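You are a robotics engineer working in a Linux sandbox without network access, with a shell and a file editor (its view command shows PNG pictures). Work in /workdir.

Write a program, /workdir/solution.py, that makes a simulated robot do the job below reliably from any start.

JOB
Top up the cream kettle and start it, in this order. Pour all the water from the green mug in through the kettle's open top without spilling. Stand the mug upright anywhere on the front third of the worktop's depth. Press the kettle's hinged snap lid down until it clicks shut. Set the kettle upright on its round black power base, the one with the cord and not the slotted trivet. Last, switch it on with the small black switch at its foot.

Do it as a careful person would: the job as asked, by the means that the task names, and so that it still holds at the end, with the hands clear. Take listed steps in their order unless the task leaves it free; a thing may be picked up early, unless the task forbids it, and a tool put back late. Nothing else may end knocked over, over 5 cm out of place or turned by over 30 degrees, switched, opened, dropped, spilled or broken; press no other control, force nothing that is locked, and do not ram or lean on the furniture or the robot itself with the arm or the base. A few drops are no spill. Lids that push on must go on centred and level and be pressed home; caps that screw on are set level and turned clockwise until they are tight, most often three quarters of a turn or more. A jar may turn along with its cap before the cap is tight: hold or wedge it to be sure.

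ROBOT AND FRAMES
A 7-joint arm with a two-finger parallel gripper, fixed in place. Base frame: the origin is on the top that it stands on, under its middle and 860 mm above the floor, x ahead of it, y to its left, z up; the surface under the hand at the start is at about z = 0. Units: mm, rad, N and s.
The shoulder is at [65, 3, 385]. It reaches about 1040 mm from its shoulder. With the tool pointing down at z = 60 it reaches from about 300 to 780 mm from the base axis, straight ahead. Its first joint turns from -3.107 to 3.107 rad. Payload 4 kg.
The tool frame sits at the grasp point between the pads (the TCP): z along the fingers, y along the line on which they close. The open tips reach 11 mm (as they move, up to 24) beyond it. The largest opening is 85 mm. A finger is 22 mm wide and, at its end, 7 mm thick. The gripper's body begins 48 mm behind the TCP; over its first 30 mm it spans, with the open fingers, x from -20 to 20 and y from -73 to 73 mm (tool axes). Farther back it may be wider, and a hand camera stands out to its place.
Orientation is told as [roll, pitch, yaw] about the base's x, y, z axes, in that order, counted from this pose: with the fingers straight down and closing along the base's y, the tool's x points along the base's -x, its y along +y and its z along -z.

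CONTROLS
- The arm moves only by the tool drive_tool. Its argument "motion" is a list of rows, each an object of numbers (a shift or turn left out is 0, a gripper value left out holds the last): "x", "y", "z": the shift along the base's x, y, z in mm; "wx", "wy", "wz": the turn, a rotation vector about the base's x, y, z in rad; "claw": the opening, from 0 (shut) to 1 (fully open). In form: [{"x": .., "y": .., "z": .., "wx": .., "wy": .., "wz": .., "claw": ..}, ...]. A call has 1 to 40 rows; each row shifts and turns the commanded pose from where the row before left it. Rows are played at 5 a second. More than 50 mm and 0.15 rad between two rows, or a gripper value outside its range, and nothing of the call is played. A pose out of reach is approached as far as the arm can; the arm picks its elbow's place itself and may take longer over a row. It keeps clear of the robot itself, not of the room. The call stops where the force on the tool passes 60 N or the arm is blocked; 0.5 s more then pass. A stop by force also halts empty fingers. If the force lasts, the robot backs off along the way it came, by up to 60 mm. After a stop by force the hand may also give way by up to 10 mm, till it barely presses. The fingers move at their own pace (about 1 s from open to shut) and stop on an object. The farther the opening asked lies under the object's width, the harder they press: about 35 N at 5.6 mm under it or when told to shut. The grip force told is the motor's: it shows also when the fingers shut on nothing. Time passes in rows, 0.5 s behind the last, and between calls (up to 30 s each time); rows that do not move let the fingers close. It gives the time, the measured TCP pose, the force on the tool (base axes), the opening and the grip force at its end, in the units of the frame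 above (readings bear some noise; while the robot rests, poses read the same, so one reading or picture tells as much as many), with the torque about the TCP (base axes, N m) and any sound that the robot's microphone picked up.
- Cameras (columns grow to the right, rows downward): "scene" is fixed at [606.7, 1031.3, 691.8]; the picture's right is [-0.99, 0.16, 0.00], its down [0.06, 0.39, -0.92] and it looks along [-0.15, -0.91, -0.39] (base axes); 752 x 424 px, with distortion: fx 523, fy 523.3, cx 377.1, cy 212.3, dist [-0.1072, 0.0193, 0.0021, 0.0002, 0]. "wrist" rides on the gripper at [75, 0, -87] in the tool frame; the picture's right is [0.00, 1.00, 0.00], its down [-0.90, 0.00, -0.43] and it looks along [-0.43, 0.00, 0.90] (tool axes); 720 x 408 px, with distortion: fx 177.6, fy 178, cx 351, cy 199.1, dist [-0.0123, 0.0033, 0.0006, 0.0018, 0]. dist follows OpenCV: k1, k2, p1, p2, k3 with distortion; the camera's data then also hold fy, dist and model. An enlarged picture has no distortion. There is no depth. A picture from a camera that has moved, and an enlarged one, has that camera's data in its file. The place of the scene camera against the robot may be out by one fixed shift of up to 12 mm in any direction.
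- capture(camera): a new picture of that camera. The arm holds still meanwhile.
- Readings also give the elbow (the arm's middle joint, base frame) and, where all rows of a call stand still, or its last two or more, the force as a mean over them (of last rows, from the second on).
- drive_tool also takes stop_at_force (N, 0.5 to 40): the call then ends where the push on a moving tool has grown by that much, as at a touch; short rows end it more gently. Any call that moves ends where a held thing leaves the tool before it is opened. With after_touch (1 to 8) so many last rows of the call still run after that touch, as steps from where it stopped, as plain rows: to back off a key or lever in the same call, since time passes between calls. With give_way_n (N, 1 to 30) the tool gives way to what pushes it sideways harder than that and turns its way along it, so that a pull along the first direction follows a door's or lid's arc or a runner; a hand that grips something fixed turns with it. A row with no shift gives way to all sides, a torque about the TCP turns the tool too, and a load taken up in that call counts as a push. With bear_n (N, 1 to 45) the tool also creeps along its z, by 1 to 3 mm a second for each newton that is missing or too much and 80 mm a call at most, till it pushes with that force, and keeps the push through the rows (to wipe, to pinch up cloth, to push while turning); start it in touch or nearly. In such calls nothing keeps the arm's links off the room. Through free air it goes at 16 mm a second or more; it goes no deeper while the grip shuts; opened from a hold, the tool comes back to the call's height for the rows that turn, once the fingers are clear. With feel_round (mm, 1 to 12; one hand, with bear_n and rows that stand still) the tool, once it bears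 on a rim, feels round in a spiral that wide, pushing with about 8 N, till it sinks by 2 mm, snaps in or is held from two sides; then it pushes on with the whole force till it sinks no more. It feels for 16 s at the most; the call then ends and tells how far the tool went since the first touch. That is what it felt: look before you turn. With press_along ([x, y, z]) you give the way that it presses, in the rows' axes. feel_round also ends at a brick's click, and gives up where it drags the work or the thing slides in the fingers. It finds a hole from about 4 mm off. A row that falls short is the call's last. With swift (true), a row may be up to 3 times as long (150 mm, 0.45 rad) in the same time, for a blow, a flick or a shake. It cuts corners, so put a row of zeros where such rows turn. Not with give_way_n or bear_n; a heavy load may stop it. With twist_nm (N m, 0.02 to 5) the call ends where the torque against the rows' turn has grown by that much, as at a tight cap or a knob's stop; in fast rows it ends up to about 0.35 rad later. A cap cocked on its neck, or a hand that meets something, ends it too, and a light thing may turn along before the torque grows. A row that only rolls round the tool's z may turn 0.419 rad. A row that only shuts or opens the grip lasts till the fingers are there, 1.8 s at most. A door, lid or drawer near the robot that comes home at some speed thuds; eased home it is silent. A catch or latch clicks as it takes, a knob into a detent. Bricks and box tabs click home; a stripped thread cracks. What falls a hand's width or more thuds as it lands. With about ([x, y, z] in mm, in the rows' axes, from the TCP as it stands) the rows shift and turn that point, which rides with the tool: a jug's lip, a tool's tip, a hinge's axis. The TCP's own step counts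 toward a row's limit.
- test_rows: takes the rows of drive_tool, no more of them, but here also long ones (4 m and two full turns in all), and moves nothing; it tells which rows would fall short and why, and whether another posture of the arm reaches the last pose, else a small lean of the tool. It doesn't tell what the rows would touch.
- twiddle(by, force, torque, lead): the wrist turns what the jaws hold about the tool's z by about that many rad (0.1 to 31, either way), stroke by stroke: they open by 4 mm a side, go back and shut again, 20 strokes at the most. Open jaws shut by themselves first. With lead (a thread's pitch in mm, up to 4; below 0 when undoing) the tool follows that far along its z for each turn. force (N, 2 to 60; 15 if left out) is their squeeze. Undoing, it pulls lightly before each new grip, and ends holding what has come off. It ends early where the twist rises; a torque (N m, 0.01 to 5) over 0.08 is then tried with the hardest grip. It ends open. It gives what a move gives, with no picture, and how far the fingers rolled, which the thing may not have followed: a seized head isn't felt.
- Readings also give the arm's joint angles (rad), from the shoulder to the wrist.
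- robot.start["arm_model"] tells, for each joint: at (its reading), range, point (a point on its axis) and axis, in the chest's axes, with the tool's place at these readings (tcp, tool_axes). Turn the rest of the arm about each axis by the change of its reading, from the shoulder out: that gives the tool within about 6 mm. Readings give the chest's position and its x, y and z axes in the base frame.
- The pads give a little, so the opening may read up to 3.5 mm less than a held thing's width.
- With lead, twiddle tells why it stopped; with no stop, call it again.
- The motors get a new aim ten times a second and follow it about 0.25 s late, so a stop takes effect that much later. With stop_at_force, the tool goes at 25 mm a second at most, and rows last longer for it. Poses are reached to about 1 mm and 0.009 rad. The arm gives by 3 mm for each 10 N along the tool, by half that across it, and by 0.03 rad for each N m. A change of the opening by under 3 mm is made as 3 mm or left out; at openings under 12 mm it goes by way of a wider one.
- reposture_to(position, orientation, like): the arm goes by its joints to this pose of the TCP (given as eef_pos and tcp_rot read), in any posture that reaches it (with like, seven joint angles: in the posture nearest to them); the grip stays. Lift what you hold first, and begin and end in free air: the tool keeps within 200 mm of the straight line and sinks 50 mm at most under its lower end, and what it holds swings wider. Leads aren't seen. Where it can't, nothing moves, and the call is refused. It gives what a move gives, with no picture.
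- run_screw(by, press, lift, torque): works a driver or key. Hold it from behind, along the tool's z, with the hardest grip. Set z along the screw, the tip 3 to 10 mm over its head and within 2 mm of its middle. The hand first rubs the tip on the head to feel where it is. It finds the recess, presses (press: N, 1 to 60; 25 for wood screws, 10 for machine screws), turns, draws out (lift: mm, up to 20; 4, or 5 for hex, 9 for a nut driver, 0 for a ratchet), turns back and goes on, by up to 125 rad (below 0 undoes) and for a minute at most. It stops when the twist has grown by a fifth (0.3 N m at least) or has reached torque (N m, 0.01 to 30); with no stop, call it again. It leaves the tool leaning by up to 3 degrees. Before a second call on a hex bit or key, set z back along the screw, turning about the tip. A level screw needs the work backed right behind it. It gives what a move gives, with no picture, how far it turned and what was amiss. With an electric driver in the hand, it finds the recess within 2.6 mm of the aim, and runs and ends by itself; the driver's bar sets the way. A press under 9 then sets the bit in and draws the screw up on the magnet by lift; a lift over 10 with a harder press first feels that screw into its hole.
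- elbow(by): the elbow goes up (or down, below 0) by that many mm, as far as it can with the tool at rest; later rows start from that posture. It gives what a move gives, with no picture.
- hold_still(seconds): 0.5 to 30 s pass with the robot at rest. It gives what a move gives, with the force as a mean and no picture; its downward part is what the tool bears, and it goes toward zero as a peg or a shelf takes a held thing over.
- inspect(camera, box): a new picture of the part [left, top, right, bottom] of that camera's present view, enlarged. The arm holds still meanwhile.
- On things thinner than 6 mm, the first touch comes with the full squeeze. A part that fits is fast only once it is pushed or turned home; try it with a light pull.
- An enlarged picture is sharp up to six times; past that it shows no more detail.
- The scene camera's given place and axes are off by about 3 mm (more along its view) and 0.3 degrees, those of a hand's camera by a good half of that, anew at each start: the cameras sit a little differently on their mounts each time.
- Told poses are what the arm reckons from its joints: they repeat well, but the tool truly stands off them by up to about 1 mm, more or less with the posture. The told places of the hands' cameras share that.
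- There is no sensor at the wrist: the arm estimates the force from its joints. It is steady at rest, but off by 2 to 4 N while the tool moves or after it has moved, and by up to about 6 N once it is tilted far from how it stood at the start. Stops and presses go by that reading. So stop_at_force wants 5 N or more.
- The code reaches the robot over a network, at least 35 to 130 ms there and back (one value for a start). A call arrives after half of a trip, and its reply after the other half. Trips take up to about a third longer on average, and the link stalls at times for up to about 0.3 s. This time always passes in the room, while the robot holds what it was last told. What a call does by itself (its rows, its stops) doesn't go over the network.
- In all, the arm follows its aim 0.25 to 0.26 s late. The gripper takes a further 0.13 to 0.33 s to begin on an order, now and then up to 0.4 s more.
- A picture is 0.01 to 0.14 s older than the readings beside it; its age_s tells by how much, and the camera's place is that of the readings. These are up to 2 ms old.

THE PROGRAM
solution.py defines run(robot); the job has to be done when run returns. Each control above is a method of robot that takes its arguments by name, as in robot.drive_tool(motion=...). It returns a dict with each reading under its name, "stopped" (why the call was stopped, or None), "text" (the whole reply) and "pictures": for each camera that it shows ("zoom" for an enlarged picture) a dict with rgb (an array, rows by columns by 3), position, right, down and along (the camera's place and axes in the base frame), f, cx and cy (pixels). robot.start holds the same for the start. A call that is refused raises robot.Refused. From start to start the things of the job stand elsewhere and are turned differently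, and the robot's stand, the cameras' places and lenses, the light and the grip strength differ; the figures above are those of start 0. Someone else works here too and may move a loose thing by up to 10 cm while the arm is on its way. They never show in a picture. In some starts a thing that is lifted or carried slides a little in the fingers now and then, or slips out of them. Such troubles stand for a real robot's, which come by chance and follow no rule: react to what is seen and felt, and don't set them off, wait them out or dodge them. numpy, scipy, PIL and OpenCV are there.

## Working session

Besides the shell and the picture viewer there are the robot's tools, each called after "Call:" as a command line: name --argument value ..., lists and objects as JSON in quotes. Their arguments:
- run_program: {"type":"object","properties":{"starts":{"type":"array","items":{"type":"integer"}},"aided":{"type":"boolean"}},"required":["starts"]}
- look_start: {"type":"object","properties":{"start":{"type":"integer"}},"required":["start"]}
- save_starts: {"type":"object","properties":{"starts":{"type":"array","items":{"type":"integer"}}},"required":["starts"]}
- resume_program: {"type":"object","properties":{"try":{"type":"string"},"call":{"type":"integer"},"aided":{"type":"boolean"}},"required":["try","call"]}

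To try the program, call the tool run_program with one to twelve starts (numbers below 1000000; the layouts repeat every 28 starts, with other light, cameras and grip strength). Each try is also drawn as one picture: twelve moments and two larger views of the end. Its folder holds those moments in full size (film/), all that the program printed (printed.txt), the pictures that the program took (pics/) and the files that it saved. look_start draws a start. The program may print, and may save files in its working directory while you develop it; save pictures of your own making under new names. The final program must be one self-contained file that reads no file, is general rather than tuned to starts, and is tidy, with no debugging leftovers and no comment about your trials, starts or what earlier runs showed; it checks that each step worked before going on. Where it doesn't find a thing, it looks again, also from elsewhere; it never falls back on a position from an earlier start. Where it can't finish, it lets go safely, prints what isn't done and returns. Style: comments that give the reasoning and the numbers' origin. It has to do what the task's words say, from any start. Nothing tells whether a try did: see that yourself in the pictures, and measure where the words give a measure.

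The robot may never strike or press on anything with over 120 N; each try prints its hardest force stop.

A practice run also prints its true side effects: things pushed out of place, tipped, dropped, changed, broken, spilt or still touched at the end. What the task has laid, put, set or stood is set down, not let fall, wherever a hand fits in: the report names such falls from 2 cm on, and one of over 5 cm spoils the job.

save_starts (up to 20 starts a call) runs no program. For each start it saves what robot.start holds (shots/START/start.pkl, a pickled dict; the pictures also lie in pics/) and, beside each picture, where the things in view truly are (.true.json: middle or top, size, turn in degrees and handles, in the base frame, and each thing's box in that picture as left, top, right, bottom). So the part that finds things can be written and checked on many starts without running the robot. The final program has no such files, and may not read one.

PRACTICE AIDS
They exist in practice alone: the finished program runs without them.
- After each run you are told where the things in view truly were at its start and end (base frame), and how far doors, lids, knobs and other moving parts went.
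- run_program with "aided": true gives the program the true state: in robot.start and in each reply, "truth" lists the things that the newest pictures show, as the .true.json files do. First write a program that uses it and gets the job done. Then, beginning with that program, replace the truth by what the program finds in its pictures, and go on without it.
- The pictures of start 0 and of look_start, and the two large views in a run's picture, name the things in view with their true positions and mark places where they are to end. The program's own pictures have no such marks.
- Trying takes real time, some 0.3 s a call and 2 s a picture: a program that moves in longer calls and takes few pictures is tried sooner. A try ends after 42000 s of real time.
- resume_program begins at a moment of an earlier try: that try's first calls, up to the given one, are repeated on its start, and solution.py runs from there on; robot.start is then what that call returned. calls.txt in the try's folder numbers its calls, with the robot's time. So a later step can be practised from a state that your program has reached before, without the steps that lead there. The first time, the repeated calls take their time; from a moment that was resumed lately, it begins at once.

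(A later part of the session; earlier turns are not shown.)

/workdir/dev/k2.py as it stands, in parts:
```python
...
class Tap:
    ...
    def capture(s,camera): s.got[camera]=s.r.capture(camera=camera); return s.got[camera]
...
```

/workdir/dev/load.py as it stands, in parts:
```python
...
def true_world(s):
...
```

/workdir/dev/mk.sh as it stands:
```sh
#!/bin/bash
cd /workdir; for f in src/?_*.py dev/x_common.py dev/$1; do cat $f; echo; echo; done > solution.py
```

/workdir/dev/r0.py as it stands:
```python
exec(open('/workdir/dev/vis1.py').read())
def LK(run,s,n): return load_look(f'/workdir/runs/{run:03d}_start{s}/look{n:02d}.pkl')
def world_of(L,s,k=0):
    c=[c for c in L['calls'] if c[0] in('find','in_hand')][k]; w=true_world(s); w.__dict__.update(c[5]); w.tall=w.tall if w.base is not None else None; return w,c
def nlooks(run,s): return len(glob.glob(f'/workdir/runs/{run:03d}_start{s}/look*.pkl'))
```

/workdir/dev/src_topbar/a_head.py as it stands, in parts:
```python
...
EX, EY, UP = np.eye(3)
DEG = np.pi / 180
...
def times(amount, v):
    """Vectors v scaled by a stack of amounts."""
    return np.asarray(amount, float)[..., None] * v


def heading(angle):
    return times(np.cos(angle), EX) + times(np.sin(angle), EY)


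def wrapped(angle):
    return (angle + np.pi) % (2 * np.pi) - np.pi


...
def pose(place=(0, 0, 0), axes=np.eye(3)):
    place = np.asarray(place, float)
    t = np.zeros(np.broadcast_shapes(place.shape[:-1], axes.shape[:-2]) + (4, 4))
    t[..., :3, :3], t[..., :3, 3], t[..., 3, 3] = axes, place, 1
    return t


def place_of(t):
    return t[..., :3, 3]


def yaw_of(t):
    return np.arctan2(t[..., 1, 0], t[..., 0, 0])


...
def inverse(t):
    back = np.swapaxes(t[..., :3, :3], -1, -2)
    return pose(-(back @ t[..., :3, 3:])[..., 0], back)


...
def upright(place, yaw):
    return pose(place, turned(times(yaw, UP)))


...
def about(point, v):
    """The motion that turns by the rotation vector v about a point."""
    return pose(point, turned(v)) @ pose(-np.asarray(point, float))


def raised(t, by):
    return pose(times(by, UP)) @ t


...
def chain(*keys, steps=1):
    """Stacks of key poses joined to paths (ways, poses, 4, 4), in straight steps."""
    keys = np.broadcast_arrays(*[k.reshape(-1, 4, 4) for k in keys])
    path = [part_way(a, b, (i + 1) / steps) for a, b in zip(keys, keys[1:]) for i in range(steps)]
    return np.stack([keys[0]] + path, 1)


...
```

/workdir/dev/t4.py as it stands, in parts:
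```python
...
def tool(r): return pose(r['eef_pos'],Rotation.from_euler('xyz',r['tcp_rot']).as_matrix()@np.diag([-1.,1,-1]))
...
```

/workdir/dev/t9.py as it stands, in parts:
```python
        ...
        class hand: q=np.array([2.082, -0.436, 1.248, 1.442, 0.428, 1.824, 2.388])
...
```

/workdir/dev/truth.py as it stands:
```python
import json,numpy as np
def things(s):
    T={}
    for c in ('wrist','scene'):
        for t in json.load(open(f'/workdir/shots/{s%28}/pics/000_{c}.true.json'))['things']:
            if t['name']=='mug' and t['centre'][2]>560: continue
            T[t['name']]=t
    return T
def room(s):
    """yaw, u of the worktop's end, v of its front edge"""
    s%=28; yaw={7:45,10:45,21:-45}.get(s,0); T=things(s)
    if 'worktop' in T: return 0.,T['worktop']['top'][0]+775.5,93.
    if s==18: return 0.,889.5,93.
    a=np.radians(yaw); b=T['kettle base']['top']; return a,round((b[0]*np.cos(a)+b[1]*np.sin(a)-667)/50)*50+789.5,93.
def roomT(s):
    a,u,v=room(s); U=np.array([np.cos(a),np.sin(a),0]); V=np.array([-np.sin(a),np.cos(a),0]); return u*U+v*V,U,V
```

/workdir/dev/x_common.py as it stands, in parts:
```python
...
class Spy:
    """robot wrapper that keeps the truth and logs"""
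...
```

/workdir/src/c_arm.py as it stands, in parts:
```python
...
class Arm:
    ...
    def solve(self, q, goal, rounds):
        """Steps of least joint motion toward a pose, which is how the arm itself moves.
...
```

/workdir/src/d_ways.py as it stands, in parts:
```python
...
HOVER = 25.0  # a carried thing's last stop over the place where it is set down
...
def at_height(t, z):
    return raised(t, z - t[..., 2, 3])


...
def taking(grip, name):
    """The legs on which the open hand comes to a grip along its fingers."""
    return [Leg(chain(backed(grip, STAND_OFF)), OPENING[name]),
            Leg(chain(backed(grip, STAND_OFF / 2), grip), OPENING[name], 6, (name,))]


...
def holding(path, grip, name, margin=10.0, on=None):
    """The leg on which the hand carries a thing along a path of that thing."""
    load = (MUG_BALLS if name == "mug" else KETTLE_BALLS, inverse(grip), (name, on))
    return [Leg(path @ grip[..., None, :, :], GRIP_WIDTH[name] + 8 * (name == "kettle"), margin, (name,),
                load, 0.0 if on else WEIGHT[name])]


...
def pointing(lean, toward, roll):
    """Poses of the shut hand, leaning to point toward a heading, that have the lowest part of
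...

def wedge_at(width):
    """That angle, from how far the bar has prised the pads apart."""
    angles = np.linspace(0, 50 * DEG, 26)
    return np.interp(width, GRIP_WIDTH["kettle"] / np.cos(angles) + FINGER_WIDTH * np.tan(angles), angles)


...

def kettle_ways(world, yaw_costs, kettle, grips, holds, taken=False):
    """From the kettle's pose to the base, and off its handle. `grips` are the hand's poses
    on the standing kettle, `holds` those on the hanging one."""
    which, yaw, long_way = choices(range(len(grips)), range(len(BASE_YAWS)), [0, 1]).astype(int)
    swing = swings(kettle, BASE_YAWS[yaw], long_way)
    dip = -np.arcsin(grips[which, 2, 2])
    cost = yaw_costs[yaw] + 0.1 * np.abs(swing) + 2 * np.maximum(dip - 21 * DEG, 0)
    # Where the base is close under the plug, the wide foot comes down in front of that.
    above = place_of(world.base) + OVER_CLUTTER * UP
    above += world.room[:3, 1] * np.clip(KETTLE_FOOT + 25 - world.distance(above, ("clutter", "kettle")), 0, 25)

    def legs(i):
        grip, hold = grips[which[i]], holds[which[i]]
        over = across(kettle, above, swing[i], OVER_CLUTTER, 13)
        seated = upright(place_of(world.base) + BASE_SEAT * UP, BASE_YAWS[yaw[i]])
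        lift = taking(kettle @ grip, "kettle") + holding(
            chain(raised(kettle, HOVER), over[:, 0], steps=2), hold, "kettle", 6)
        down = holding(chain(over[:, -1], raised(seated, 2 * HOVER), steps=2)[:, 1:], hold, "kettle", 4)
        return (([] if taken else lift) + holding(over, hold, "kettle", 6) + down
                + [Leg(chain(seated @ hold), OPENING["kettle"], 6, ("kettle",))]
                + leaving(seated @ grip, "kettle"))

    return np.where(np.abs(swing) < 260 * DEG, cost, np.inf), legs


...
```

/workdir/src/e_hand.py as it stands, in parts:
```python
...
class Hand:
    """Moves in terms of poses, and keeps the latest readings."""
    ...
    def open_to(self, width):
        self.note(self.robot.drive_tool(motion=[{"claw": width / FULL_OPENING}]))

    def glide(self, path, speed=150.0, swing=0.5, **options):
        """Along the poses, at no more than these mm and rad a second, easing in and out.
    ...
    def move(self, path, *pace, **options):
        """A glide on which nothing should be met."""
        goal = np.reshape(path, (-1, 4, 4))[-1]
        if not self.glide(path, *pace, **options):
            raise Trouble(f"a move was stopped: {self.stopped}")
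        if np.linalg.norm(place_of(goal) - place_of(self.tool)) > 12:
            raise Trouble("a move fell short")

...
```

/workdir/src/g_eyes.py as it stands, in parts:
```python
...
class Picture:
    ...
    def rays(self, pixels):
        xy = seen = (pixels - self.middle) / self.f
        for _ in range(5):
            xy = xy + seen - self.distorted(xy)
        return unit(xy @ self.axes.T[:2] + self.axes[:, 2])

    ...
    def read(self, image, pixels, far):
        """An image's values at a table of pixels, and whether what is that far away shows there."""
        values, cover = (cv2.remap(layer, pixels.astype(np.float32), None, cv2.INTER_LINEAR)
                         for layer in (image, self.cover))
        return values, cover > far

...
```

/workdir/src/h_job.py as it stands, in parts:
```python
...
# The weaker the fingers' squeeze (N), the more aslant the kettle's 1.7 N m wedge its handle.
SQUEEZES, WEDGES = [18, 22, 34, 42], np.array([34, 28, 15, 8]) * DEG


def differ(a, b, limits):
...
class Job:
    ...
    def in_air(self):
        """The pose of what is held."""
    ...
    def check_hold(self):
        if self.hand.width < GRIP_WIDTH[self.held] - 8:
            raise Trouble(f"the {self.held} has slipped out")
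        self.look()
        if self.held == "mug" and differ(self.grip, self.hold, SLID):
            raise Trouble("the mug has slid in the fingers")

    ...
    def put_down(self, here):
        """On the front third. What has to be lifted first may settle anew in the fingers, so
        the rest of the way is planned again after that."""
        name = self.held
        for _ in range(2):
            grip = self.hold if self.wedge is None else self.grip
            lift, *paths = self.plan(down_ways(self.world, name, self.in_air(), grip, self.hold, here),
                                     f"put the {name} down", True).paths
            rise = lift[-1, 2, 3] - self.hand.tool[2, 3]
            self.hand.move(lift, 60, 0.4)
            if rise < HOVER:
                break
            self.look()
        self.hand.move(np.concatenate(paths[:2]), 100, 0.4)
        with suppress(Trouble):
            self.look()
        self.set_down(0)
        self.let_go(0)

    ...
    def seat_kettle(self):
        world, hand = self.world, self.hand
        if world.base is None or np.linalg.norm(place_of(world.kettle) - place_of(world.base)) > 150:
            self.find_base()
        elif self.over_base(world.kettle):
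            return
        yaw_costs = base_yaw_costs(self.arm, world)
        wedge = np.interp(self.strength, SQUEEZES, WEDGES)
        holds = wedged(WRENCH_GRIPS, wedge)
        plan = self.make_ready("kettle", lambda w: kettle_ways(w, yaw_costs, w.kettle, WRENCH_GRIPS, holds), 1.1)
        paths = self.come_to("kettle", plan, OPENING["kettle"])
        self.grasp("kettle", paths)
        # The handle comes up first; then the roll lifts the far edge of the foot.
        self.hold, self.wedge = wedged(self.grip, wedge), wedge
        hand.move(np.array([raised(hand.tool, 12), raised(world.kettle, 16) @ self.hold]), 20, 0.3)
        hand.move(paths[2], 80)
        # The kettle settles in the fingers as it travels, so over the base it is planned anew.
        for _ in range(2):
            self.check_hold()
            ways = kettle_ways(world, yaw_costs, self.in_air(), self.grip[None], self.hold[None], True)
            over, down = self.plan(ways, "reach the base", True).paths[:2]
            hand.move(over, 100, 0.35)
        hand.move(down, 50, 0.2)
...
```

Call:
resume_program --try "024_start546" --call 85 --aided true

```text
start 546: the program ran to its end; ended at 165 s after 7 calls; force stops 0; side effects: kettle tipped; kettle is still touched; picture: runs/031_start546/film.png
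truly, at the start (base frame, mm): mug middle [358.0, 16.0, 48.0], turned 100.0 degrees; kettle middle [720.0, -12.0, 98.0], turned 174.0 degrees; kettle lid middle [698.0, -10.0, 256.0], turned to 81.9 degrees (shut 0.0, open 82.0); kettle base top [717.0, -496.0, 17.0], turned 180.0 degrees; kettle switch middle [706.0, 86.0, 22.0], turned to -0.0 degrees (shut 0.0, open 14.0); tumbler middle [400.0, -560.0, 626.0], turned 180.0 degrees; mug middle [260.0, -560.0, 628.0], turned 155.0 degrees
truly, at the end (base frame, mm): mug middle [356.0, -7.0, 48.0], turned 94.0 degrees; kettle middle [641.0, -46.0, 141.0], turned 83.0 degrees; kettle lid middle [596.0, -120.0, 201.0], turned to -0.0 degrees (shut 0.0, open 82.0); kettle base top [717.0, -496.0, 17.0], turned 180.0 degrees; kettle switch middle [762.0, -20.0, 124.0], turned to -0.0 degrees (shut 0.0, open 14.0); aubergine middle [499.0, -235.0, 63.0], turned 172.0 degrees; top wide drawer middle [612.0, -96.0, -128.0], slid to 0.0 (shut 0.0, open 380.0); aubergine middle [519.0, -350.0, 62.0], turned -168.0 degrees; wooden board middle [470.0, -290.0, 11.0], turned -177.0 degrees; garlic bulb middle [340.0, -240.0, 48.0], turned 180.0 degrees
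truly, parts that move: kettle lid turns from 0 (shut) to 82 (open) degrees: 81.9 at the start, -0 to 81.9 on the way, -0 at the end; kettle switch turns from 0 (shut) to 14 (open) degrees: -0 at the start, -0 to -0 on the way, -0 at the end; top wide drawer slides from 0 (shut) to 380 (open) mm: 0 at the start, 0 to 0 on the way, 0 at the end
lift w 38.9 sq 27 [[715.0, -10.0, 174.0], 173.0, 5] [628.  -9. 212.]
4 w 38.9 sq 28 [[714.0, -16.0, 174.0], 169.0, 6] [627. -10. 212.]
8 w 38.9 sq 29 [[711.0, -24.0, 173.0], 164.0, 7] [627.  -9. 213.]
12 w 38.9 sq 29 [[711.0, -23.0, 173.0], 163.0, 9] [628.  -9. 213.]
16 w 38.4 sq 28 [[710.0, -27.0, 172.0], 160.0, 11] [627. -10. 212.]
20 w 37.9 sq 27 [[708.0, -33.0, 173.0], 155.0, 12] [627.  -9. 212.]
24 w 25.6 sq 22 [[641.0, -47.0, 141.0], 83.0, 41] [630.  -9. 218.]
```

```bash
cd /workdir && cat > dev/x4.py <<'EOF'
def run(robot):
    S=Spy(robot); h=Hand(S)
    def rep(t):
        k=S.T.get('kettle'); print(t,'w',h.width,'sq',round(h.squeeze),k and [k['centre'],k['yaw'],k['tilt']], place_of(h.tool).round())
    h.glide(raised(h.tool,110),80); rep('lift')
    T=h.tool; ax=heading(174*DEG)
    for a in (4,8,12,16,22,28,34,40,20,10,0):
        h.glide(about(place_of(T),a*DEG*ax)@T,50,.15); rep(a)
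        if abs(S.T['kettle']['yaw']-173)%360>45 and abs(S.T['kettle']['yaw']-173)%360<315: break
EOF
dev/mk.sh x4.py
```

```text
(no output)
```

Call:
resume_program --try "024_start546" --call 85 --aided true

```text
start 546: the program ran to its end; ended at 178 s after 12 calls; force stops 0; side effects: kettle is still touched; picture: runs/032_start546/film.png
truly, at the start (base frame, mm): mug middle [358.0, 16.0, 48.0], turned 100.0 degrees; kettle middle [720.0, -12.0, 98.0], turned 174.0 degrees; kettle lid middle [698.0, -10.0, 256.0], turned to 81.9 degrees (shut 0.0, open 82.0); kettle base top [717.0, -496.0, 17.0], turned 180.0 degrees; kettle switch middle [706.0, 86.0, 22.0], turned to -0.0 degrees (shut 0.0, open 14.0); tumbler middle [400.0, -560.0, 626.0], turned 180.0 degrees; mug middle [260.0, -560.0, 628.0], turned 155.0 degrees
truly, at the end (base frame, mm): mug middle [356.0, -7.0, 48.0], turned 94.0 degrees; kettle middle [716.0, -12.0, 209.0], turned 171.0 degrees; kettle lid middle [750.0, -21.0, 307.0], turned to -0.0 degrees (shut 0.0, open 82.0); kettle base top [717.0, -496.0, 17.0], turned 180.0 degrees; kettle switch middle [701.0, 89.0, 137.0], turned to 0.0 degrees (shut 0.0, open 14.0); aubergine middle [499.0, -235.0, 63.0], turned 172.0 degrees; top wide drawer middle [612.0, -96.0, -128.0], slid to 0.0 (shut 0.0, open 380.0); aubergine middle [519.0, -350.0, 62.0], turned -168.0 degrees; wooden board middle [470.0, -290.0, 11.0], turned -177.0 degrees; garlic bulb middle [340.0, -240.0, 48.0], turned 180.0 degrees
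truly, parts that move: kettle lid turns from 0 (shut) to 82 (open) degrees: 81.9 at the start, -0 to 81.9 on the way, -0 at the end; kettle switch turns from 0 (shut) to 14 (open) degrees: -0 at the start, -0 to -0 on the way, 0 at the end; top wide drawer slides from 0 (shut) to 380 (open) mm: 0 at the start, 0 to 0 on the way, 0 at the end
lift w 38.9 sq 27 [[715.0, -11.0, 208.0], 173.0, 5] [627. -10. 247.]
4 w 39.1 sq 27 [[715.0, -12.0, 209.0], 173.0, 6] [627.  -9. 248.]
8 w 38.9 sq 27 [[715.0, -9.0, 207.0], 175.0, 7] [627.  -9. 247.]
12 w 38.9 sq 28 [[715.0, -7.0, 205.0], 178.0, 8] [627. -11. 248.]
16 w 38.9 sq 28 [[715.0, -2.0, 204.0], -178.0, 9] [627. -10. 248.]
22 w 38.4 sq 28 [[713.0, 3.0, 201.0], -175.0, 11] [627. -10. 248.]
28 w 38.4 sq 28 [[712.0, 1.0, 199.0], -174.0, 16] [626.  -9. 248.]
34 w 38.4 sq 28 [[713.0, -5.0, 197.0], -175.0, 21] [628. -10. 247.]
40 w 38.4 sq 28 [[712.0, -11.0, 197.0], -177.0, 27] [627. -10. 247.]
20 w 38.4 sq 28 [[712.0, 6.0, 202.0], -173.0, 9] [626. -10. 248.]
10 w 37.6 sq 27 [[716.0, -2.0, 208.0], 179.0, 4] [627. -10. 247.]
0 w 37.9 sq 27 [[716.0, -12.0, 209.0], 171.0, 4] [628. -10. 248.]
```

```bash
cd /workdir && python3 - <<'EOF'
import re
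p='src/d_ways.py'; s=open(p).read()
s=s.replace('''def wedge_at(width):
    """That angle, from how far the bar has prised the pads apart."""''','''def leaning(holds, angle):
    """Such holds, tipped so that the kettle leans toward the hand. It hangs from its handle
    like a door: toward the hand it soon rests on a finger's link, the other way it would
    swing right round."""
    return about(place_of(holds), times(angle * np.sign(holds[..., 1, 2]), EX)) @ holds


def wedge_at(width):
    """The wedge's angle, from how far the bar has prised the pads apart."""''')
s=s.replace('''def kettle_ways(world, yaw_costs, kettle, grips, holds, taken=False):
    """From the kettle's pose to the base, and off its handle. `grips` are the hand's poses
    on the standing kettle, `holds` those on the hanging one."""''','''def kettle_ways(world, yaw_costs, kettle, grips, holds, lean, taken=False):
    """From the kettle's pose to the base, and off its handle. `grips` are the hand's poses
    on the standing kettle, `holds` those on the hanging one. It leans till it is over the base."""''')
s=s.replace('''        lift = taking(kettle @ grip, "kettle") + holding(
            chain(raised(kettle, HOVER), over[:, 0], steps=2), hold, "kettle", 6)''','''        lift = taking(kettle @ grip, "kettle") + holding(
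            chain(raised(kettle, HOVER), over[:, 0], steps=2), leaning(hold, lean), "kettle", 6)''')
s=s.replace('''holding(over, hold, "kettle", 6) + down''','''holding(over, leaning(hold, lean), "kettle", 6) + down''')
open(p,'w').write(s)
p='src/h_job.py'; s=open(p).read()
s=s.replace('''kettle_ways(w, yaw_costs, w.kettle, WRENCH_GRIPS, holds), 1.1)''','''kettle_ways(w, yaw_costs, w.kettle, WRENCH_GRIPS, holds, LEAN), 1.1)''')
s=s.replace('''        hand.move(np.array([raised(hand.tool, 12), raised(world.kettle, 16) @ self.hold]), 20, 0.3)''','''        hand.move(np.array([raised(hand.tool, 12), raised(world.kettle, 18) @ leaning(self.hold, LEAN)]), 20, 0.3)''')
s=s.replace('''        for _ in range(2):
            self.check_hold()
            ways = kettle_ways(world, yaw_costs, self.in_air(), self.grip[None], self.hold[None], True)''','''        for lean in (LEAN / 2, 0):
            self.check_hold()
            ways = kettle_ways(world, yaw_costs, self.in_air(), self.grip[None], self.hold[None], lean, True)''')
s=s.replace('''SQUEEZES, WEDGES = [18, 22, 34, 42], np.array([34, 28, 15, 8]) * DEG
''','''SQUEEZES, WEDGES = [18, 22, 34, 42], np.array([34, 28, 15, 8]) * DEG
LEAN = 11 * DEG  # of the hand; the handle rolls between the pads, so the kettle leans half as much
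''')
open(p,'w').write(s)
EOF
cat dev/t9.py; cat dev/tru.py | head -40
```

```text
exec(open('/workdir/dev/load.py').read())
jit=int(sys.argv[1])
def jiggle(w,name,rng):
    for k in range(100):
        a=rng.uniform(0,7); t=upright(place_of(getattr(w,name))+rng.uniform(40,100)*heading(a),yaw_of(getattr(w,name))+rng.uniform(-.4,.4))
        parts=MUG_BALLS if name=='mug' else KETTLE_BALLS
        if least_gap(lambda p:w.distance(p,(name,'top')),t,parts)>15 and (inverse(w.room)@t)[1,3]<-45: setattr(w,name,t); return
def stage(arm,w,name,ways,limit):
    class J:
        world=w; log=[]
        class hand: q=np.array([2.082, -0.436, 1.248, 1.442, 0.428, 1.824, 2.388])
        def shift(s,name,g,sh):
            d=gap_between(getattr(w,name),g); setattr(w,name,g); s.log.append('shift %.0fmm %.0fdeg c%.1f'%(np.linalg.norm(d[0]),d[1][2]/DEG,sh.cost))
    j=J(); j.arm=arm
    try: p=Job.make_ready(j,name,ways,limit)
    except Trouble: p=None
    return ' + '.join(j.log) or '-',p
def end(arm,p):
    q=p.posture
    for t in np.concatenate(p.paths): q=arm.solve(q,t,4)[0]
    return q
WED=float(__import__('os').environ.get('WED',15))*DEG; holds=wedged(WRENCH_GRIPS,WED); ONLY=__import__('os').environ.get('ONLY','')
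for s in map(int,sys.argv[2:]):
    arm=Arm(start(s)); w=true_world(s); t=time.time(); o=[s]
    if jit: rng=np.random.default_rng(s+100*jit); jiggle(w,'mug',rng); jiggle(w,'kettle',rng)
    if ONLY=='k':
        sp,c=front_spots(w,w.kettle,380); c=c+np.abs(np.linalg.norm(sp,axis=1)-320)/1000+10*(np.linalg.norm(sp,axis=1)<260); w.mug=upright(sp[np.argmin(c)],yaw_of(w.room)-1.5)
    else:
      how,p=stage(arm,w,'mug',lambda w:pour_ways(w,w.mug),1.9); o+=['MUG',how]
      if p:
        g=inverse(w.mug)@p.paths[1][-1]; o+=['%.2f'%p.cost,hp(g),'x%d'%round((p.paths[-1][2]@inverse(g))[2,3]-223)]
        q=p.posture
        for T in np.concatenate(p.paths[:4]): q=arm.solve(q,T,4)[0]
        d=best_way(arm,w,down_ways(w,'mug',p.paths[3][-1]@inverse(g),g,g,False),posture=q); o+=['down',d and '%.2f'%d.cost]
        if d: w.mug=d.paths[-1][0]@inverse(g)
      else: o+=['NONE']
      o+=['%.0fs'%(time.time()-t)]; t=time.time()
      p=best_way(arm,w,lid_ways(w)); o+=['| lid',p and '%.2f'%p.cost]; w.lid=LID_AJAR
      p=best_way(arm,w,lid_ways(w)); o+=[p and '%.2f'%p.cost]
    w.lid=0
    if ONLY=='m': print(*o,flush=True); continue
    yc=base_yaw_costs(arm,w); o+=['| yaws',int(np.isfinite(yc).sum())]
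    how,p=stage(arm,w,'kettle',lambda w:kettle_ways(w,yc,w.kettle,WRENCH_GRIPS,holds),1.1); o+=['KET',how]
    if p:
        g=inverse(w.kettle)@p.paths[1][-1]; w.kettle=p.paths[-1][0]@inverse(g)
        q=p.posture; st=0
        for k,T in enumerate(np.concatenate(p.paths[:5])): q=arm.solve(q,T,4)[0]; st=max(st,(k>2)*arm.strain(q,15,place_of(T@inverse(wedged(g,WED)))+60*UP))
        o+=['st %.1f'%(36*st)]; o+=['%.2f'%p.cost,hp(g),'yaw',round(wrapped(yaw_of(w.kettle)-yaw_of(w.room))/DEG)]
        p=best_way(arm,w,switch_ways(w)); o+=['| sw',p and '%.2f'%p.cost]
    else: o+=['NONE']
    print(*o,'%.0fs'%(time.time()-t),flush=True)
# ---- truth poses (dev only)
from scipy.optimize import least_squares
def truth_pose(T,name,guess=None):
    t=T.get(name if name!='base' else 'kettle base')
    if t is None: return None
    if name=='base':
        if 'top' not in t: return None
        return upright(np.array(t['top'])*[1,1,0],0)
    off,zc,hd={'mug':(19,47.5,[72.8,0,56]),'kettle':(31.33,98,[125.3,0,113])}[name]
    y=t['yaw']*DEG; g=upright(np.array(t['centre'])-off*heading(y)-zc*UP,y)
    if t['tilt']==0 and name=='mug': return g
    if guess is not None and t['tilt']>20: g=guess
    A=[[off,0,zc],hd]; B=[t['centre'],t['handles'][0]]
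    if name=='kettle':
        for k,a in (('kettle lid',[61.5,0,199]),('kettle switch',[36,-62.4,22])):
            if k in T: A.append(a); B.append(T[k]['pivot'])
    A=np.array(A,float); B=np.array(B,float)
    P=lambda x: pose(x[:3])@about(place_of(g),x[3:]/100)@g
    def res(x):
        p=P(x); r=[(carried(p,A)-B).ravel(),[(tilt_of(p)/DEG-t['tilt'])*(.3 if t['tilt'] else 1)],[wrapped(yaw_of(p)-y)/DEG*(.7 if t['tilt']<60 else 0)]]
        r.append(gap_between(guess if guess is not None else g,p)[1]/DEG*.03)
        return np.concatenate(r)
    return P(least_squares(res,np.full(6,.01)).x)
def merged(*replies):
    T={}
    for r in replies:
        for t in r.get('truth',[]):
            if t['name']=='mug' and t['centre'][2]==628: continue
            if t['name']=='kettle base' and 'top' not in t: T['base body']=t; continue
            T[t['name']]=t
    return T
```

```bash
cd /workdir && export OMP_NUM_THREADS=1 OPENBLAS_NUM_THREADS=1 && sed -i 's/WRENCH_GRIPS,holds),1.1)/WRENCH_GRIPS,holds,LEAN),1.1)/' dev/t9.py && cat dev/load.py | head -20; ls -d runs/*517* runs/*_start13 runs/*_start41 2>/dev/null; (ONLY=k python3 dev/t9.py 0 $(seq 0 13) > /tmp/a.txt & ONLY=k python3 dev/t9.py 0 $(seq 14 27) > /tmp/b.txt; wait); cat /tmp/a.txt /tmp/b.txt
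```

```text
import sys,glob,pickle,time,json; sys.path.insert(0,'/workdir/dev')
for _f in sorted(glob.glob('/workdir/src/?_*.py')): exec(compile(open(_f).read(),_f,'exec'))
import truth as TR
np.set_printoptions(precision=2,suppress=True,linewidth=170)
def true_pose(t,off):
    y=t['yaw']*DEG; p=np.array(t['centre'])-off*heading(y); p[2]=0; return upright(p,y)
def true_world(s):
    T=TR.things(s); c,U,V=TR.roomT(s); w=World()
    w.room=upright(c+8*U+9*V,np.arctan2(U[1],U[0])); w.mug=true_pose(T['mug'],19); w.kettle=true_pose(T['kettle'],31.33)
    b=np.array(T['kettle base']['top']); b[2]=0; w.base=upright(b,0)
    def tall(p):
        P=carried(inverse(w.room),p)*[1,1,0]
        d=np.minimum(to_line(P,np.array([[-330,-462,0],[-258,-453,0.]]))-47,to_line(P,np.array([[-330,-348,0],[-278,-358,0.]]))-47)
        d=np.minimum(d,np.minimum(to_line(P,np.array([[-410,-482,0],[-330,-462,0.]])),to_line(P,np.array([[-430,-320,0],[-330,-348,0.]])))-30)
        d=np.minimum(d,to_line(P,np.array([[-500,-450,0],[-505,-335,0.]]))-40)
        return np.minimum(d,330-np.linalg.norm((p-place_of(w.base))[...,:2],axis=-1))
    w.tall=tall
    return w
def start(s): return pickle.load(open(f'/workdir/shots/{s}/start.pkl','rb'))
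def hp(t): # heading and dip of the tool
runs/019_start13
runs/021_start517
0 | yaws 32 KET shift 29mm 20deg c0.2 st 33.7 1.11 (90, 21) yaw -165 | sw 0.64 1s
1 | yaws 36 KET shift 132mm 92deg c0.5 st 31.0 0.70 (90, 21) yaw -170 | sw 0.64 1s
2 | yaws 14 KET shift 8mm 79deg c0.4 st 31.3 0.90 (90, 21) yaw -155 | sw 0.83 1s
3 | yaws 37 KET - st 29.7 0.74 (90, 21) yaw 170 | sw 0.44 1s
4 | yaws 35 KET shift 103mm -65deg c0.4 st 32.1 1.34 (90, 30) yaw -170 | sw 0.64 1s
5 | yaws 36 KET shift 96mm 92deg c0.5 st 31.6 0.69 (90, 21) yaw -175 | sw 0.55 1s
6 | yaws 22 KET - st 35.4 1.75 (90, 12) yaw -165 | sw 0.55 4s
7 | yaws 35 KET shift 16mm 101deg c0.5 st 34.6 1.40 (90, 12) yaw -155 | sw 0.61 3s
8 | yaws 32 KET shift 119mm 13deg c0.2 st 33.1 1.06 (90, 21) yaw -155 | sw 0.63 1s
9 | yaws 32 KET shift 68mm -45deg c0.3 st 33.4 1.27 (90, 21) yaw -155 | sw 0.63 1s
10 | yaws 35 KET shift 107mm -35deg c0.2 st 34.5 1.58 (90, 30) yaw -150 | sw 0.59 1s
11 | yaws 35 KET shift 43mm -39deg c0.2 st 31.2 0.85 (90, 21) yaw -155 | sw 0.63 2s
12 | yaws 36 KET shift 53mm 11deg c0.2 st 30.6 0.71 (90, 21) yaw -165 | sw 0.64 1s
13 | yaws 19 KET shift 92mm -149deg c1.8 st 32.3 0.89 (90, 21) yaw 175 | sw 0.65 2s
14 | yaws 35 KET shift 94mm 18deg c0.2 st 31.4 0.59 (90, 21) yaw -155 | sw 0.63 2s
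15 | yaws 32 KET shift 56mm -143deg c1.0 st 33.3 1.00 (90, 21) yaw -155 | sw 0.63 2s
16 | yaws 36 KET shift 92mm -178deg c0.8 st 31.9 0.61 (90, 21) yaw -150 | sw 0.59 1s
17 | yaws 32 KET - st 33.5 1.08 (90, 21) yaw -155 | sw 0.63 1s
18 | yaws 32 KET shift 57mm -94deg c0.5 + shift 0mm -35deg c0.2 st 35.5 2.08 (90, 21) yaw -165 | sw 0.46 5s
19 | yaws 32 KET shift 20mm 34deg c0.3 st 33.8 1.02 (90, 21) yaw -165 | sw 0.64 1s
20 | yaws 37 KET shift 87mm -123deg c0.5 st 28.3 0.69 (90, 21) yaw -175 | sw 0.55 2s
21 | yaws 37 KET - st 31.2 0.59 (90, 21) yaw -180 | sw 0.53 1s
22 | yaws 37 KET shift 93mm 96deg c0.5 st 28.0 0.75 (90, 21) yaw -170 | sw 0.64 1s
23 | yaws 35 KET shift 78mm -51deg c0.3 st 31.9 0.76 (90, 21) yaw -150 | sw 0.59 1s
24 | yaws 35 KET shift 80mm -137deg c1.1 st 31.3 0.89 (90, 21) yaw -155 | sw 0.63 1s
25 | yaws 32 KET shift 50mm 85deg c0.5 st 33.8 0.91 (90, 21) yaw -155 | sw 0.63 1s
26 | yaws 32 KET shift 56mm -141deg c1.5 st 34.0 0.94 (90, 21) yaw -155 | sw 0.63 2s
27 | yaws 35 KET shift 86mm -52deg c0.3 st 31.9 0.89 (90, 21) yaw -155 | sw 0.63 1s
```

```bash
cd /workdir && export OMP_NUM_THREADS=1 OPENBLAS_NUM_THREADS=1 && cat dev/lk.py; sed -n '/LOOK.*find_base/,$p' runs/021_start517/spy.txt | cut -c1-210 | grep -v watch | head -70
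```

```text
import sys,pickle,cv2,numpy as np
sys.path.insert(0,'/workdir/dev'); from mont import mont
ims=[]
for a in sys.argv[2:]:
    d,n=a.split(':'); L=pickle.load(open(f'/workdir/runs/{d}/look{int(n):02d}.pkl','rb'))
    for c in ('wrist','scene'):
        im=cv2.imdecode(L['pics'][c]['rgb'],1)[...,::-1].copy(); ims.append(im)
mont(ims,sys.argv[1],2,360)
    LOOK 18 call 85 seat_kettle>find_base>look
    find base at [ 703 -536    0] chg - ERR [4 1 0] [0 0 0] q 0.32 [244 190] 0.5s lid 0
    plan plan view 1.44 0.0s
    LOOK 19 call 90 seat_kettle>find_base>look
    find base at [ 702 -540    0] chg [-1 -4  0] [0 0 0] ERR [ 3 -3  0] [0 0 0] q 0.33 [281 190] 0.1s lid 0
    plan make_ready seat_kettle None 0.0s
    plan make_ready seat_kettle 1.80 0.1s
    plan make_ready seat_kettle None 0.0s
    plan make_ready seat_kettle None 0.0s
    plan make_ready seat_kettle None 0.0s
    plan make_ready seat_kettle 1.63 0.1s
    plan make_ready seat_kettle 2.58 0.1s
    plan make_ready seat_kettle 1.69 0.1s
    plan make_ready seat_kettle 1.27 0.1s
  93 come_to drive 172.1 [736  26 329] F [0 0 1] w 46.0 0   
    LOOK 20 call 95 shift>come_to>look
    find kettle at [784  14   0] chg [0 0 0] [0 0 0] ERR [1 1 0] [0 0 0] q 0.53 [488 819] 0.1s lid 0
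  96 grasp drive 173.6 [735  25 328] F [0 0 2] w 46.0 0   
  97 grasp drive 177.7 [767  22 244] F [0 1 2] w 46.0 0   
  98 shift drive 179.3 [767  22 244] F [ 0 -1  1] w 22.4 40   [(kettle, [[809, -5, 98], -36, 0])]
  99 shift drive 180.6 [736  24 250] F [1 1 1] w 0.0 32 stopped in row 5: the held thing left the tool; the commande  [(kettle, [[800, -5, 98], -38, 0]), (lid, 3)]
    TROUBLE a move was stopped: stopped in row 5: the held thing left the tool; the commanded pose is now the measured one
  100 free_hand drive 183.9 [706  30 355] F [1 0 1] w 0.0 32   
    plan plan view 0.82 0.0s
  105 view drive 194.1 [ 666 -100  506] F [0 0 2] w 85.2 0   
    LOOK 21 call 107 run>run>survey
    room [-0.5 -1.5 -0.3]
    LOOK 22 call 109 run>survey>look
    find kettle at [774  17   0] chg [-10   4   0] [ 0  0 -2] ERR [-1  3  0] [0 0 0] q 0.52 [663 820] 0.1s lid 0
    plan plan view 1.05 0.0s
    LOOK 23 call 114 seat_kettle>find_base>look
    find base at [ 703 -537    0] chg [0 3 0] [0 0 0] ERR [4 0 0] [0 0 0] q 0.33 [244 190] 0.1s lid 0
    plan plan view 1.47 0.0s
    LOOK 24 call 120 seat_kettle>find_base>look
    find base at [ 703 -539    0] chg [ 1 -3  0] [0 0 0] ERR [ 4 -2  0] [0 0 0] q 0.30 [280 190] 0.1s lid 0
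    plan make_ready seat_kettle None 0.2s
    plan make_ready seat_kettle None 0.0s
    plan make_ready seat_kettle None 0.0s
    plan make_ready seat_kettle None 0.0s
    plan make_ready seat_kettle 1.80 0.1s
    plan make_ready seat_kettle None 0.0s
    plan make_ready seat_kettle None 0.0s
    plan make_ready seat_kettle 1.74 0.1s
    plan make_ready seat_kettle None 0.0s
    plan make_ready seat_kettle 1.64 0.1s
    plan make_ready seat_kettle 2.68 0.2s
    plan make_ready seat_kettle 1.64 0.1s
    plan make_ready seat_kettle 2.51 0.1s
    plan make_ready seat_kettle None 0.0s
    plan make_ready seat_kettle None 0.0s
    plan make_ready seat_kettle 1.80 0.1s
    plan make_ready seat_kettle None 0.0s
    plan make_ready seat_kettle 1.69 0.1s
    plan make_ready seat_kettle 1.28 0.1s
  123 come_to drive 216.0 [726  30 328] F [0 0 1] w 46.4 0   
    LOOK 25 call 125 shift>come_to>look
    find kettle at [775  15   0] chg [ 2 -2  0] [0 0 0] ERR [1 1 0] [0 0 0] q 0.51 [490 821] 0.1s lid 0
  126 grasp drive 218.1 [728  29 329] F [0 0 0] w 46.4 0   
  127 grasp drive 222.2 [758  24 243] F [0 2 2] w 46.4 0   
  128 shift drive 223.6 [758  23 243] F [ 0 -1  2] w 23.7 40   [(kettle, [[800, -4, 98], -38, 0])]
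  129 shift drive 226.3 [665  25 251] F [1 1 1] w 0.0 31 stopped in row 12: the held thing left the tool; the command  [(kettle, [[727, -7, 98], -42, 0])]
    TROUBLE a move was stopped: stopped in row 12: the held thing left the tool; the commanded pose is now the measured one
  130 free_hand drive 229.4 [637  40 356] F [0 1 0] w 0.0 30   
    plan plan view 0.91 0.0s
  133 view drive 235.7 [528 -44 506] F [1 0 0] w 85.2 0   
    LOOK 26 call 135 run>run>survey
    room [ 1.  -1.5 -0.3]
    LOOK 27 call 137 run>survey>look
    find kettle at [704  15   0] chg [-71  -1   0] [ 0  0 -4] ERR [1 0 0] [0 0 0] q 0.47 [739 846] 3.3s lid 0
    plan plan view 1.09 0.0s
```

```bash
cd /workdir && export OMP_NUM_THREADS=1 OPENBLAS_NUM_THREADS=1 && sed -n '/LOOK 27/,$p' runs/021_start517/spy.txt | cut -c1-230 | grep -v "watch\|plan make" | tail -62 | head -50; python3 - <<'EOF'
import pickle,cv2,numpy as np
ims=[]
for n in (18,19):
    L=pickle.load(open(f'/workdir/runs/021_start517/look{n:02d}.pkl','rb'))
    p=L['pics']['wrist']; im=cv2.imdecode(p['rgb'],1)[...,::-1].copy()
    eye=np.array(p['position']); A=np.array([p['right'],p['down'],p['along']]); q=A@(np.array([703,-539,17])-eye); c=(q[:2]/q[2]*p['f']+[p['cx'],p['cy']]).astype(int)
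    im=im[max(c[1]-90,0):c[1]+90,c[0]-90:c[0]+90]; im=(255*(im/255.)**.55).astype(np.uint8); ims.append(cv2.resize(im,(720,720),interpolation=cv2.INTER_CUBIC))
cv2.imwrite('/workdir/view/l13.png',np.hstack(ims))
EOF
```

```text
    in_hand kettle at [ 696 -498  143] chg [ 2 12  0] [ 7  0 -5] ERR [-3  3 -3] [0 1 1] q 0.20 [2926  375] 2.0s tilt 10
  179 carry drive 315.2 [ 578 -542  197] F [ 0  5 -5] w 32.8 31   [(kettle, [[674, -529, 174], 179, 3]), (base, [[697, -540, 17], 10])]
  180 look captu [(kettle, [[674, -529, 174], 179, 4])]
  181 look captu [(kettle, [[674, -528, 174], 179, 3])]
    LOOK 35 call 181 seat_kettle>check_hold>look
    in_hand kettle at [ 708 -532   75] chg [-2  9 -2] [1 1 4] ERR [-3 -3 -4] [0 1 0] q 0.19 [3006  200] 1.9s tilt 2
  182 carry drive 319.4 [ 579 -542  172] F [-1  4  0] w 31.2 32   [(kettle, [[676, -527, 150], 180, 4]), (base, [[677, -540, 17], 20])]
  183 set_down drive 321.3 [ 588 -542  165] F [-2  6 -1] w 29.6 32 stopped in row 6: the force on the tool changed by as much a  [(kettle, [[685, -522, 145], -177, 4])]
    TROUBLE a move was stopped: stopped in row 6: the force on the tool changed by as much as was asked; the commanded pose now lies on the row's line, as far along as the tool got
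  184 look captu [(kettle, [[685, -522, 144], -177, 4])]
  185 look captu [(kettle, [[684, -522, 145], -177, 4])]
    LOOK 36 call 185 run>free_hand>look
    in_hand kettle at [ 716 -526   43] chg [-7 13 -7] [-1  4  6] ERR [-7 -4 -6] [-1  3  0] q 0.15 [2826  109] 2.1s tilt 2
    plan plan put_down 1.08 0.2s
  186 put_down drive 332.6 [635 -43 156] F [3 2 7] w 22.0 30   [(mug, [[379, -28, 48], -159, 0]), (kettle, [[571, -69, 111], 35, 8])]
  187 look captu [(kettle, [[572, -69, 111], 35, 8])]
    LOOK 37 call 188 free_hand>put_down>look
    in_hand kettle at None chg - ERR - q 0.07 [1209   29] 2.1s tilt None
    TROUBLE the kettle is not seen in the hand
  189 set_down drive 337.0 [653 -44 136] F [-3  4  4] w 22.4 30   [(kettle, [[583, -70, 101], 34, 3])]
  190 put_down drive 338.7 [654 -42 132] F [-1  1 -6] w 22.4 30 stopped in row 6: the force on the tool changed by as much a  [(kettle, [[584, -68, 99], 33, 1])]
  191 put_down drive 341.3 [654 -43 130] F [0 1 4] w 46.4 0   [(kettle, [[585, -66, 98], 33, 0])]
  192 put_down drive 343.3 [661 -36 122] F [-1  0  2] w 46.4 0   
  193 put_down drive 344.0 [662 -36 122] F [-1  0  2] w 46.4 0   
  194 let_go drive 348.2 [660  41 166] F [0 0 2] w 46.4 0   
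    plan plan view 0.97 0.0s
  202 view drive 365.4 [668 -98 506] F [1 0 1] w 85.2 0   
    LOOK 38 call 204 run>run>survey
    room [ 1.  -1.5 -0.3]
    LOOK 39 call 206 run>survey>look
    find kettle at [557 -83   0] chg [-229  -55    0] [   0    0 -149] ERR [-2  1  0] [0 0 0] q 0.41 [ 659 1040] 2.7s lid 0
    plan plan view 1.16 0.0s
    LOOK 40 call 212 seat_kettle>find_base>look
    find base at [ 679 -540    0] chg [ 1 -1  0] [0 0 0] ERR [2 0 0] [0 0 0] q 0.38 [249 180] 0.1s lid 0
    plan plan view 2.10 0.0s
    LOOK 41 call 217 seat_kettle>find_base>look
    find base at [ 679 -542    0] chg [ 0 -2  0] [0 0 0] ERR [ 2 -2  0] [0 0 0] q 0.36 [339 180] 0.1s lid 0
    TROUBLE there is no clear way to take the kettle
    plan plan view 0.97 0.0s
    LOOK 42 call 222 run>run>survey
    room [ 1.  -1.5 -0.3]
    LOOK 43 call 224 run>survey>look
    find kettle at [558 -84   0] chg [ 1 -2  0] [0 0 0] ERR [-1 -1  0] [0 0 0] q 0.39 [ 799 1030] 0.1s lid 0
    plan plan view 1.18 0.0s
    LOOK 44 call 231 seat_kettle>find_base>look
    find base at [ 680 -540    0] chg [1 2 0] [0 0 0] ERR [3 0 0] [0 0 0] q 0.36 [245 181] 0.1s lid 0
    plan plan view 1.93 0.0s
    LOOK 45 call 236 seat_kettle>find_base>look
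    find base at [ 680 -541    0] chg [ 0 -1  0] [0 0 0] ERR [ 3 -1  0] [0 0 0] q 0.38 [250 180] 0.1s lid 0
    TROUBLE there is no clear way to take the kettle
```

View /workdir/view/l13.png

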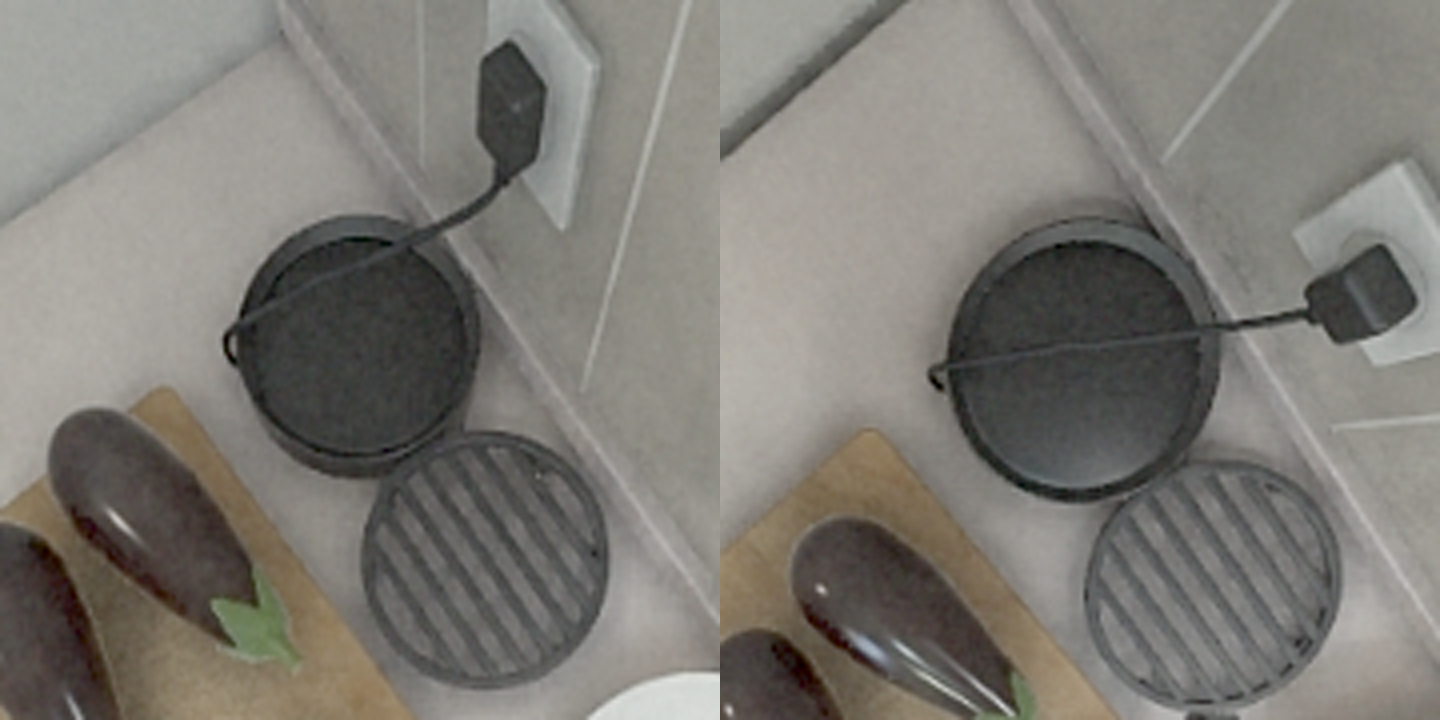

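```bash
cd /workdir && export OMP_NUM_THREADS=1 OPENBLAS_NUM_THREADS=1 && python3 - <<'EOF'
exec(open('/workdir/dev/r0.py').read())
import truth as TR
for s in range(28):
    T=TR.things(s); w=true_world(s); b=T['kettle base']
    print(s, place_of(inverse(w.room)@w.base)[:2].round(), round(wrapped(b['yaw']*DEG-yaw_of(w.room))/DEG), end=' | ')
print()
L=LK(21,517,19); print(L['tool'].round(2),L['q'],L['call']); print({k:v for k,v in L['T'].items() if 'base' in k or 'triv' in k or 'cord' in k or 'plug' in k})
w=true_world(13); print(w.room)
# triangulate the cord's ends
P=[Picture(LK(21,517,n)['pics']['wrist'],128) for n in (18,19)]
def tri(px):
    A=np.zeros((3,3)); b=np.zeros(3)
    for p,x in zip(P,px):
        eye=p.eye; q=p.axes.T@(np.array([703,-539,17])-eye); c=(q[:2]/q[2]*p.f[0]+p.middle).astype(int)
        d=p.rays(np.array(x)/4.-.5+c-90); M=np.eye(3)-np.outer(d,d); A+=M; b+=M@eye
    return np.linalg.solve(A,b)
for n,px in dict(loop=[(227,343),(212,378)],rim=[(243,325),(228,368)],plugbottom=[(503,178),(590,316)],bend=[(485,203),(550,320)],plugtop=[(512,45),(690,290)]).items():
    x=tri(px); print(n,x.round(),(x-place_of(w.base)).round())
EOF
```

```text
0 [-130. -598.] -180 | 1 [-130. -598.] -180 | 2 [-204. -602.] 113 | 3 [-130. -598.] -180 | 4 [-130. -598.] -180 | 5 [-130. -598.] -180 | 6 [-114. -640.] 102 | 7 [-130. -598.] -180 | 8 [-130. -598.] -180 | 9 [-130. -598.] -180 | 10 [-130. -598.] -180 | 11 [-130. -598.] -180 | 12 [-130. -598.] -180 | 13 [-248. -639.] 10 | 14 [-130. -598.] -180 | 15 [-130. -598.] -180 | 16 [-130. -598.] -180 | 17 [-130. -598.] -180 | 18 [ -80. -584.] -158 | 19 [-130. -598.] -180 | 20 [-130. -598.] -180 | 21 [-131. -598.] -180 | 22 [-130. -598.] -180 | 23 [-130. -598.] -180 | 24 [-130. -598.] -180 | 25 [-130. -598.] -180 | 26 [-130.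 -598.] -180 | 27 [-130. -598.] -180 | 
[[   0.77   -0.6     0.21  668.5 ]
 [  -0.58   -0.8    -0.15 -384.7 ]
 [   0.26   -0.     -0.97  405.9 ]
 [   0.      0.      0.      1.  ]] [-0.4   0.94  0.71  0.48 -0.59  1.56  0.07] 90
{'kettle base': {'name': 'kettle base', 'top': [699.0, -537.0, 17.0], 'size': [20.0, 20.0], 'yaw': 10.0}, 'kettle base plug': {'name': 'kettle base plug', 'centre': [650.0, -631.0, 160.0], 'size': [36.0, 40.0, 43.0], 'yaw': 180.0, 'tilt': 90, 'foot_top_z': [140.0, 180.0]}, 'kettle base cord': {'name': 'kettle base cord', 'centre': [707.0, -536.0, 66.0], 'corners': [[652.0, -621.0, 124.0], [758.0, -457.0, 17.0], [744.0, -455.0, 8.0], [650.0, -620.0, 130.0]], 'top_z': 130.0}, 'base body': {'name': 'kettle base', 'centre': [699.0, -537.0, 12.0], 'size': [179.0, 179.0, 23.0], 'yaw': -10.0, 'tilt': 0, 'foot_top_z': [0.0, 23.0]}, 'trivet': {'name': 'trivet', 'centre': [520.0, -525.0, 9.0], 'size': [180.0, 180.0, 18.0], 'yaw': 180.0, 'tilt': 0, 'foot_top_z': [0.0, 18.0]}}
[[  1.    0.    0.  947.5]
 [  0.    1.    0.  102. ]
 [  0.    0.    1.    0. ]
 [  0.    0.    0.    1. ]]
loop [ 752. -455.   45.] [53. 82. 45.]
rim [ 750. -468.   53.] [51. 69. 53.]
plugbottom [ 655. -613.  146.] [-44. -76. 146.]
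bend [ 663. -606.  129.] [-36. -69. 129.]
plugtop [ 650. -611.  214.] [-49. -74. 214.]
```

```bash
cd /workdir && cat > dev/x5.py <<'EOF'
def run(robot):
    S=Spy(robot); h=Hand(S); W=true_world(13); W.kettle=upright([784,14,0],-36*DEG); W.mug=None; W.lid=0
    def rep(t,pic=False):
        if pic: S.capture(camera='wrist')
        k=S.T.get('kettle base'); print(t,k and [k['top'],k['yaw']], place_of(h.tool).round(),h.stopped and h.stopped[:40])
    h.open_to(0); c=place_of(W.base)
    A=np.arange(35,-56,-10)*DEG
    hands=pointing(np.array([15])*DEG,np.array([-60])*DEG,np.array([0.]))[0]
    path=pose(c+times(66,heading(A))+17*UP)@hands
    h.glide(raised(path[0],150),100); h.glide(raised(path[0],15),60); rep('over',True)
    h.glide(raised(path[0],-10),10,stop_at_force=8); rep('touch')
    z=h.tool[2,3]-3
    for p in path[1:]:
        h.glide(at_height(p,z),20); rep('drag')
    h.glide(raised(h.tool,150),60); rep('up',True)
    h.glide(raised(h.tool,100),60); h.open_to(85); rep('up',True)
EOF
dev/mk.sh x5.py
```

```text
(no output)
```

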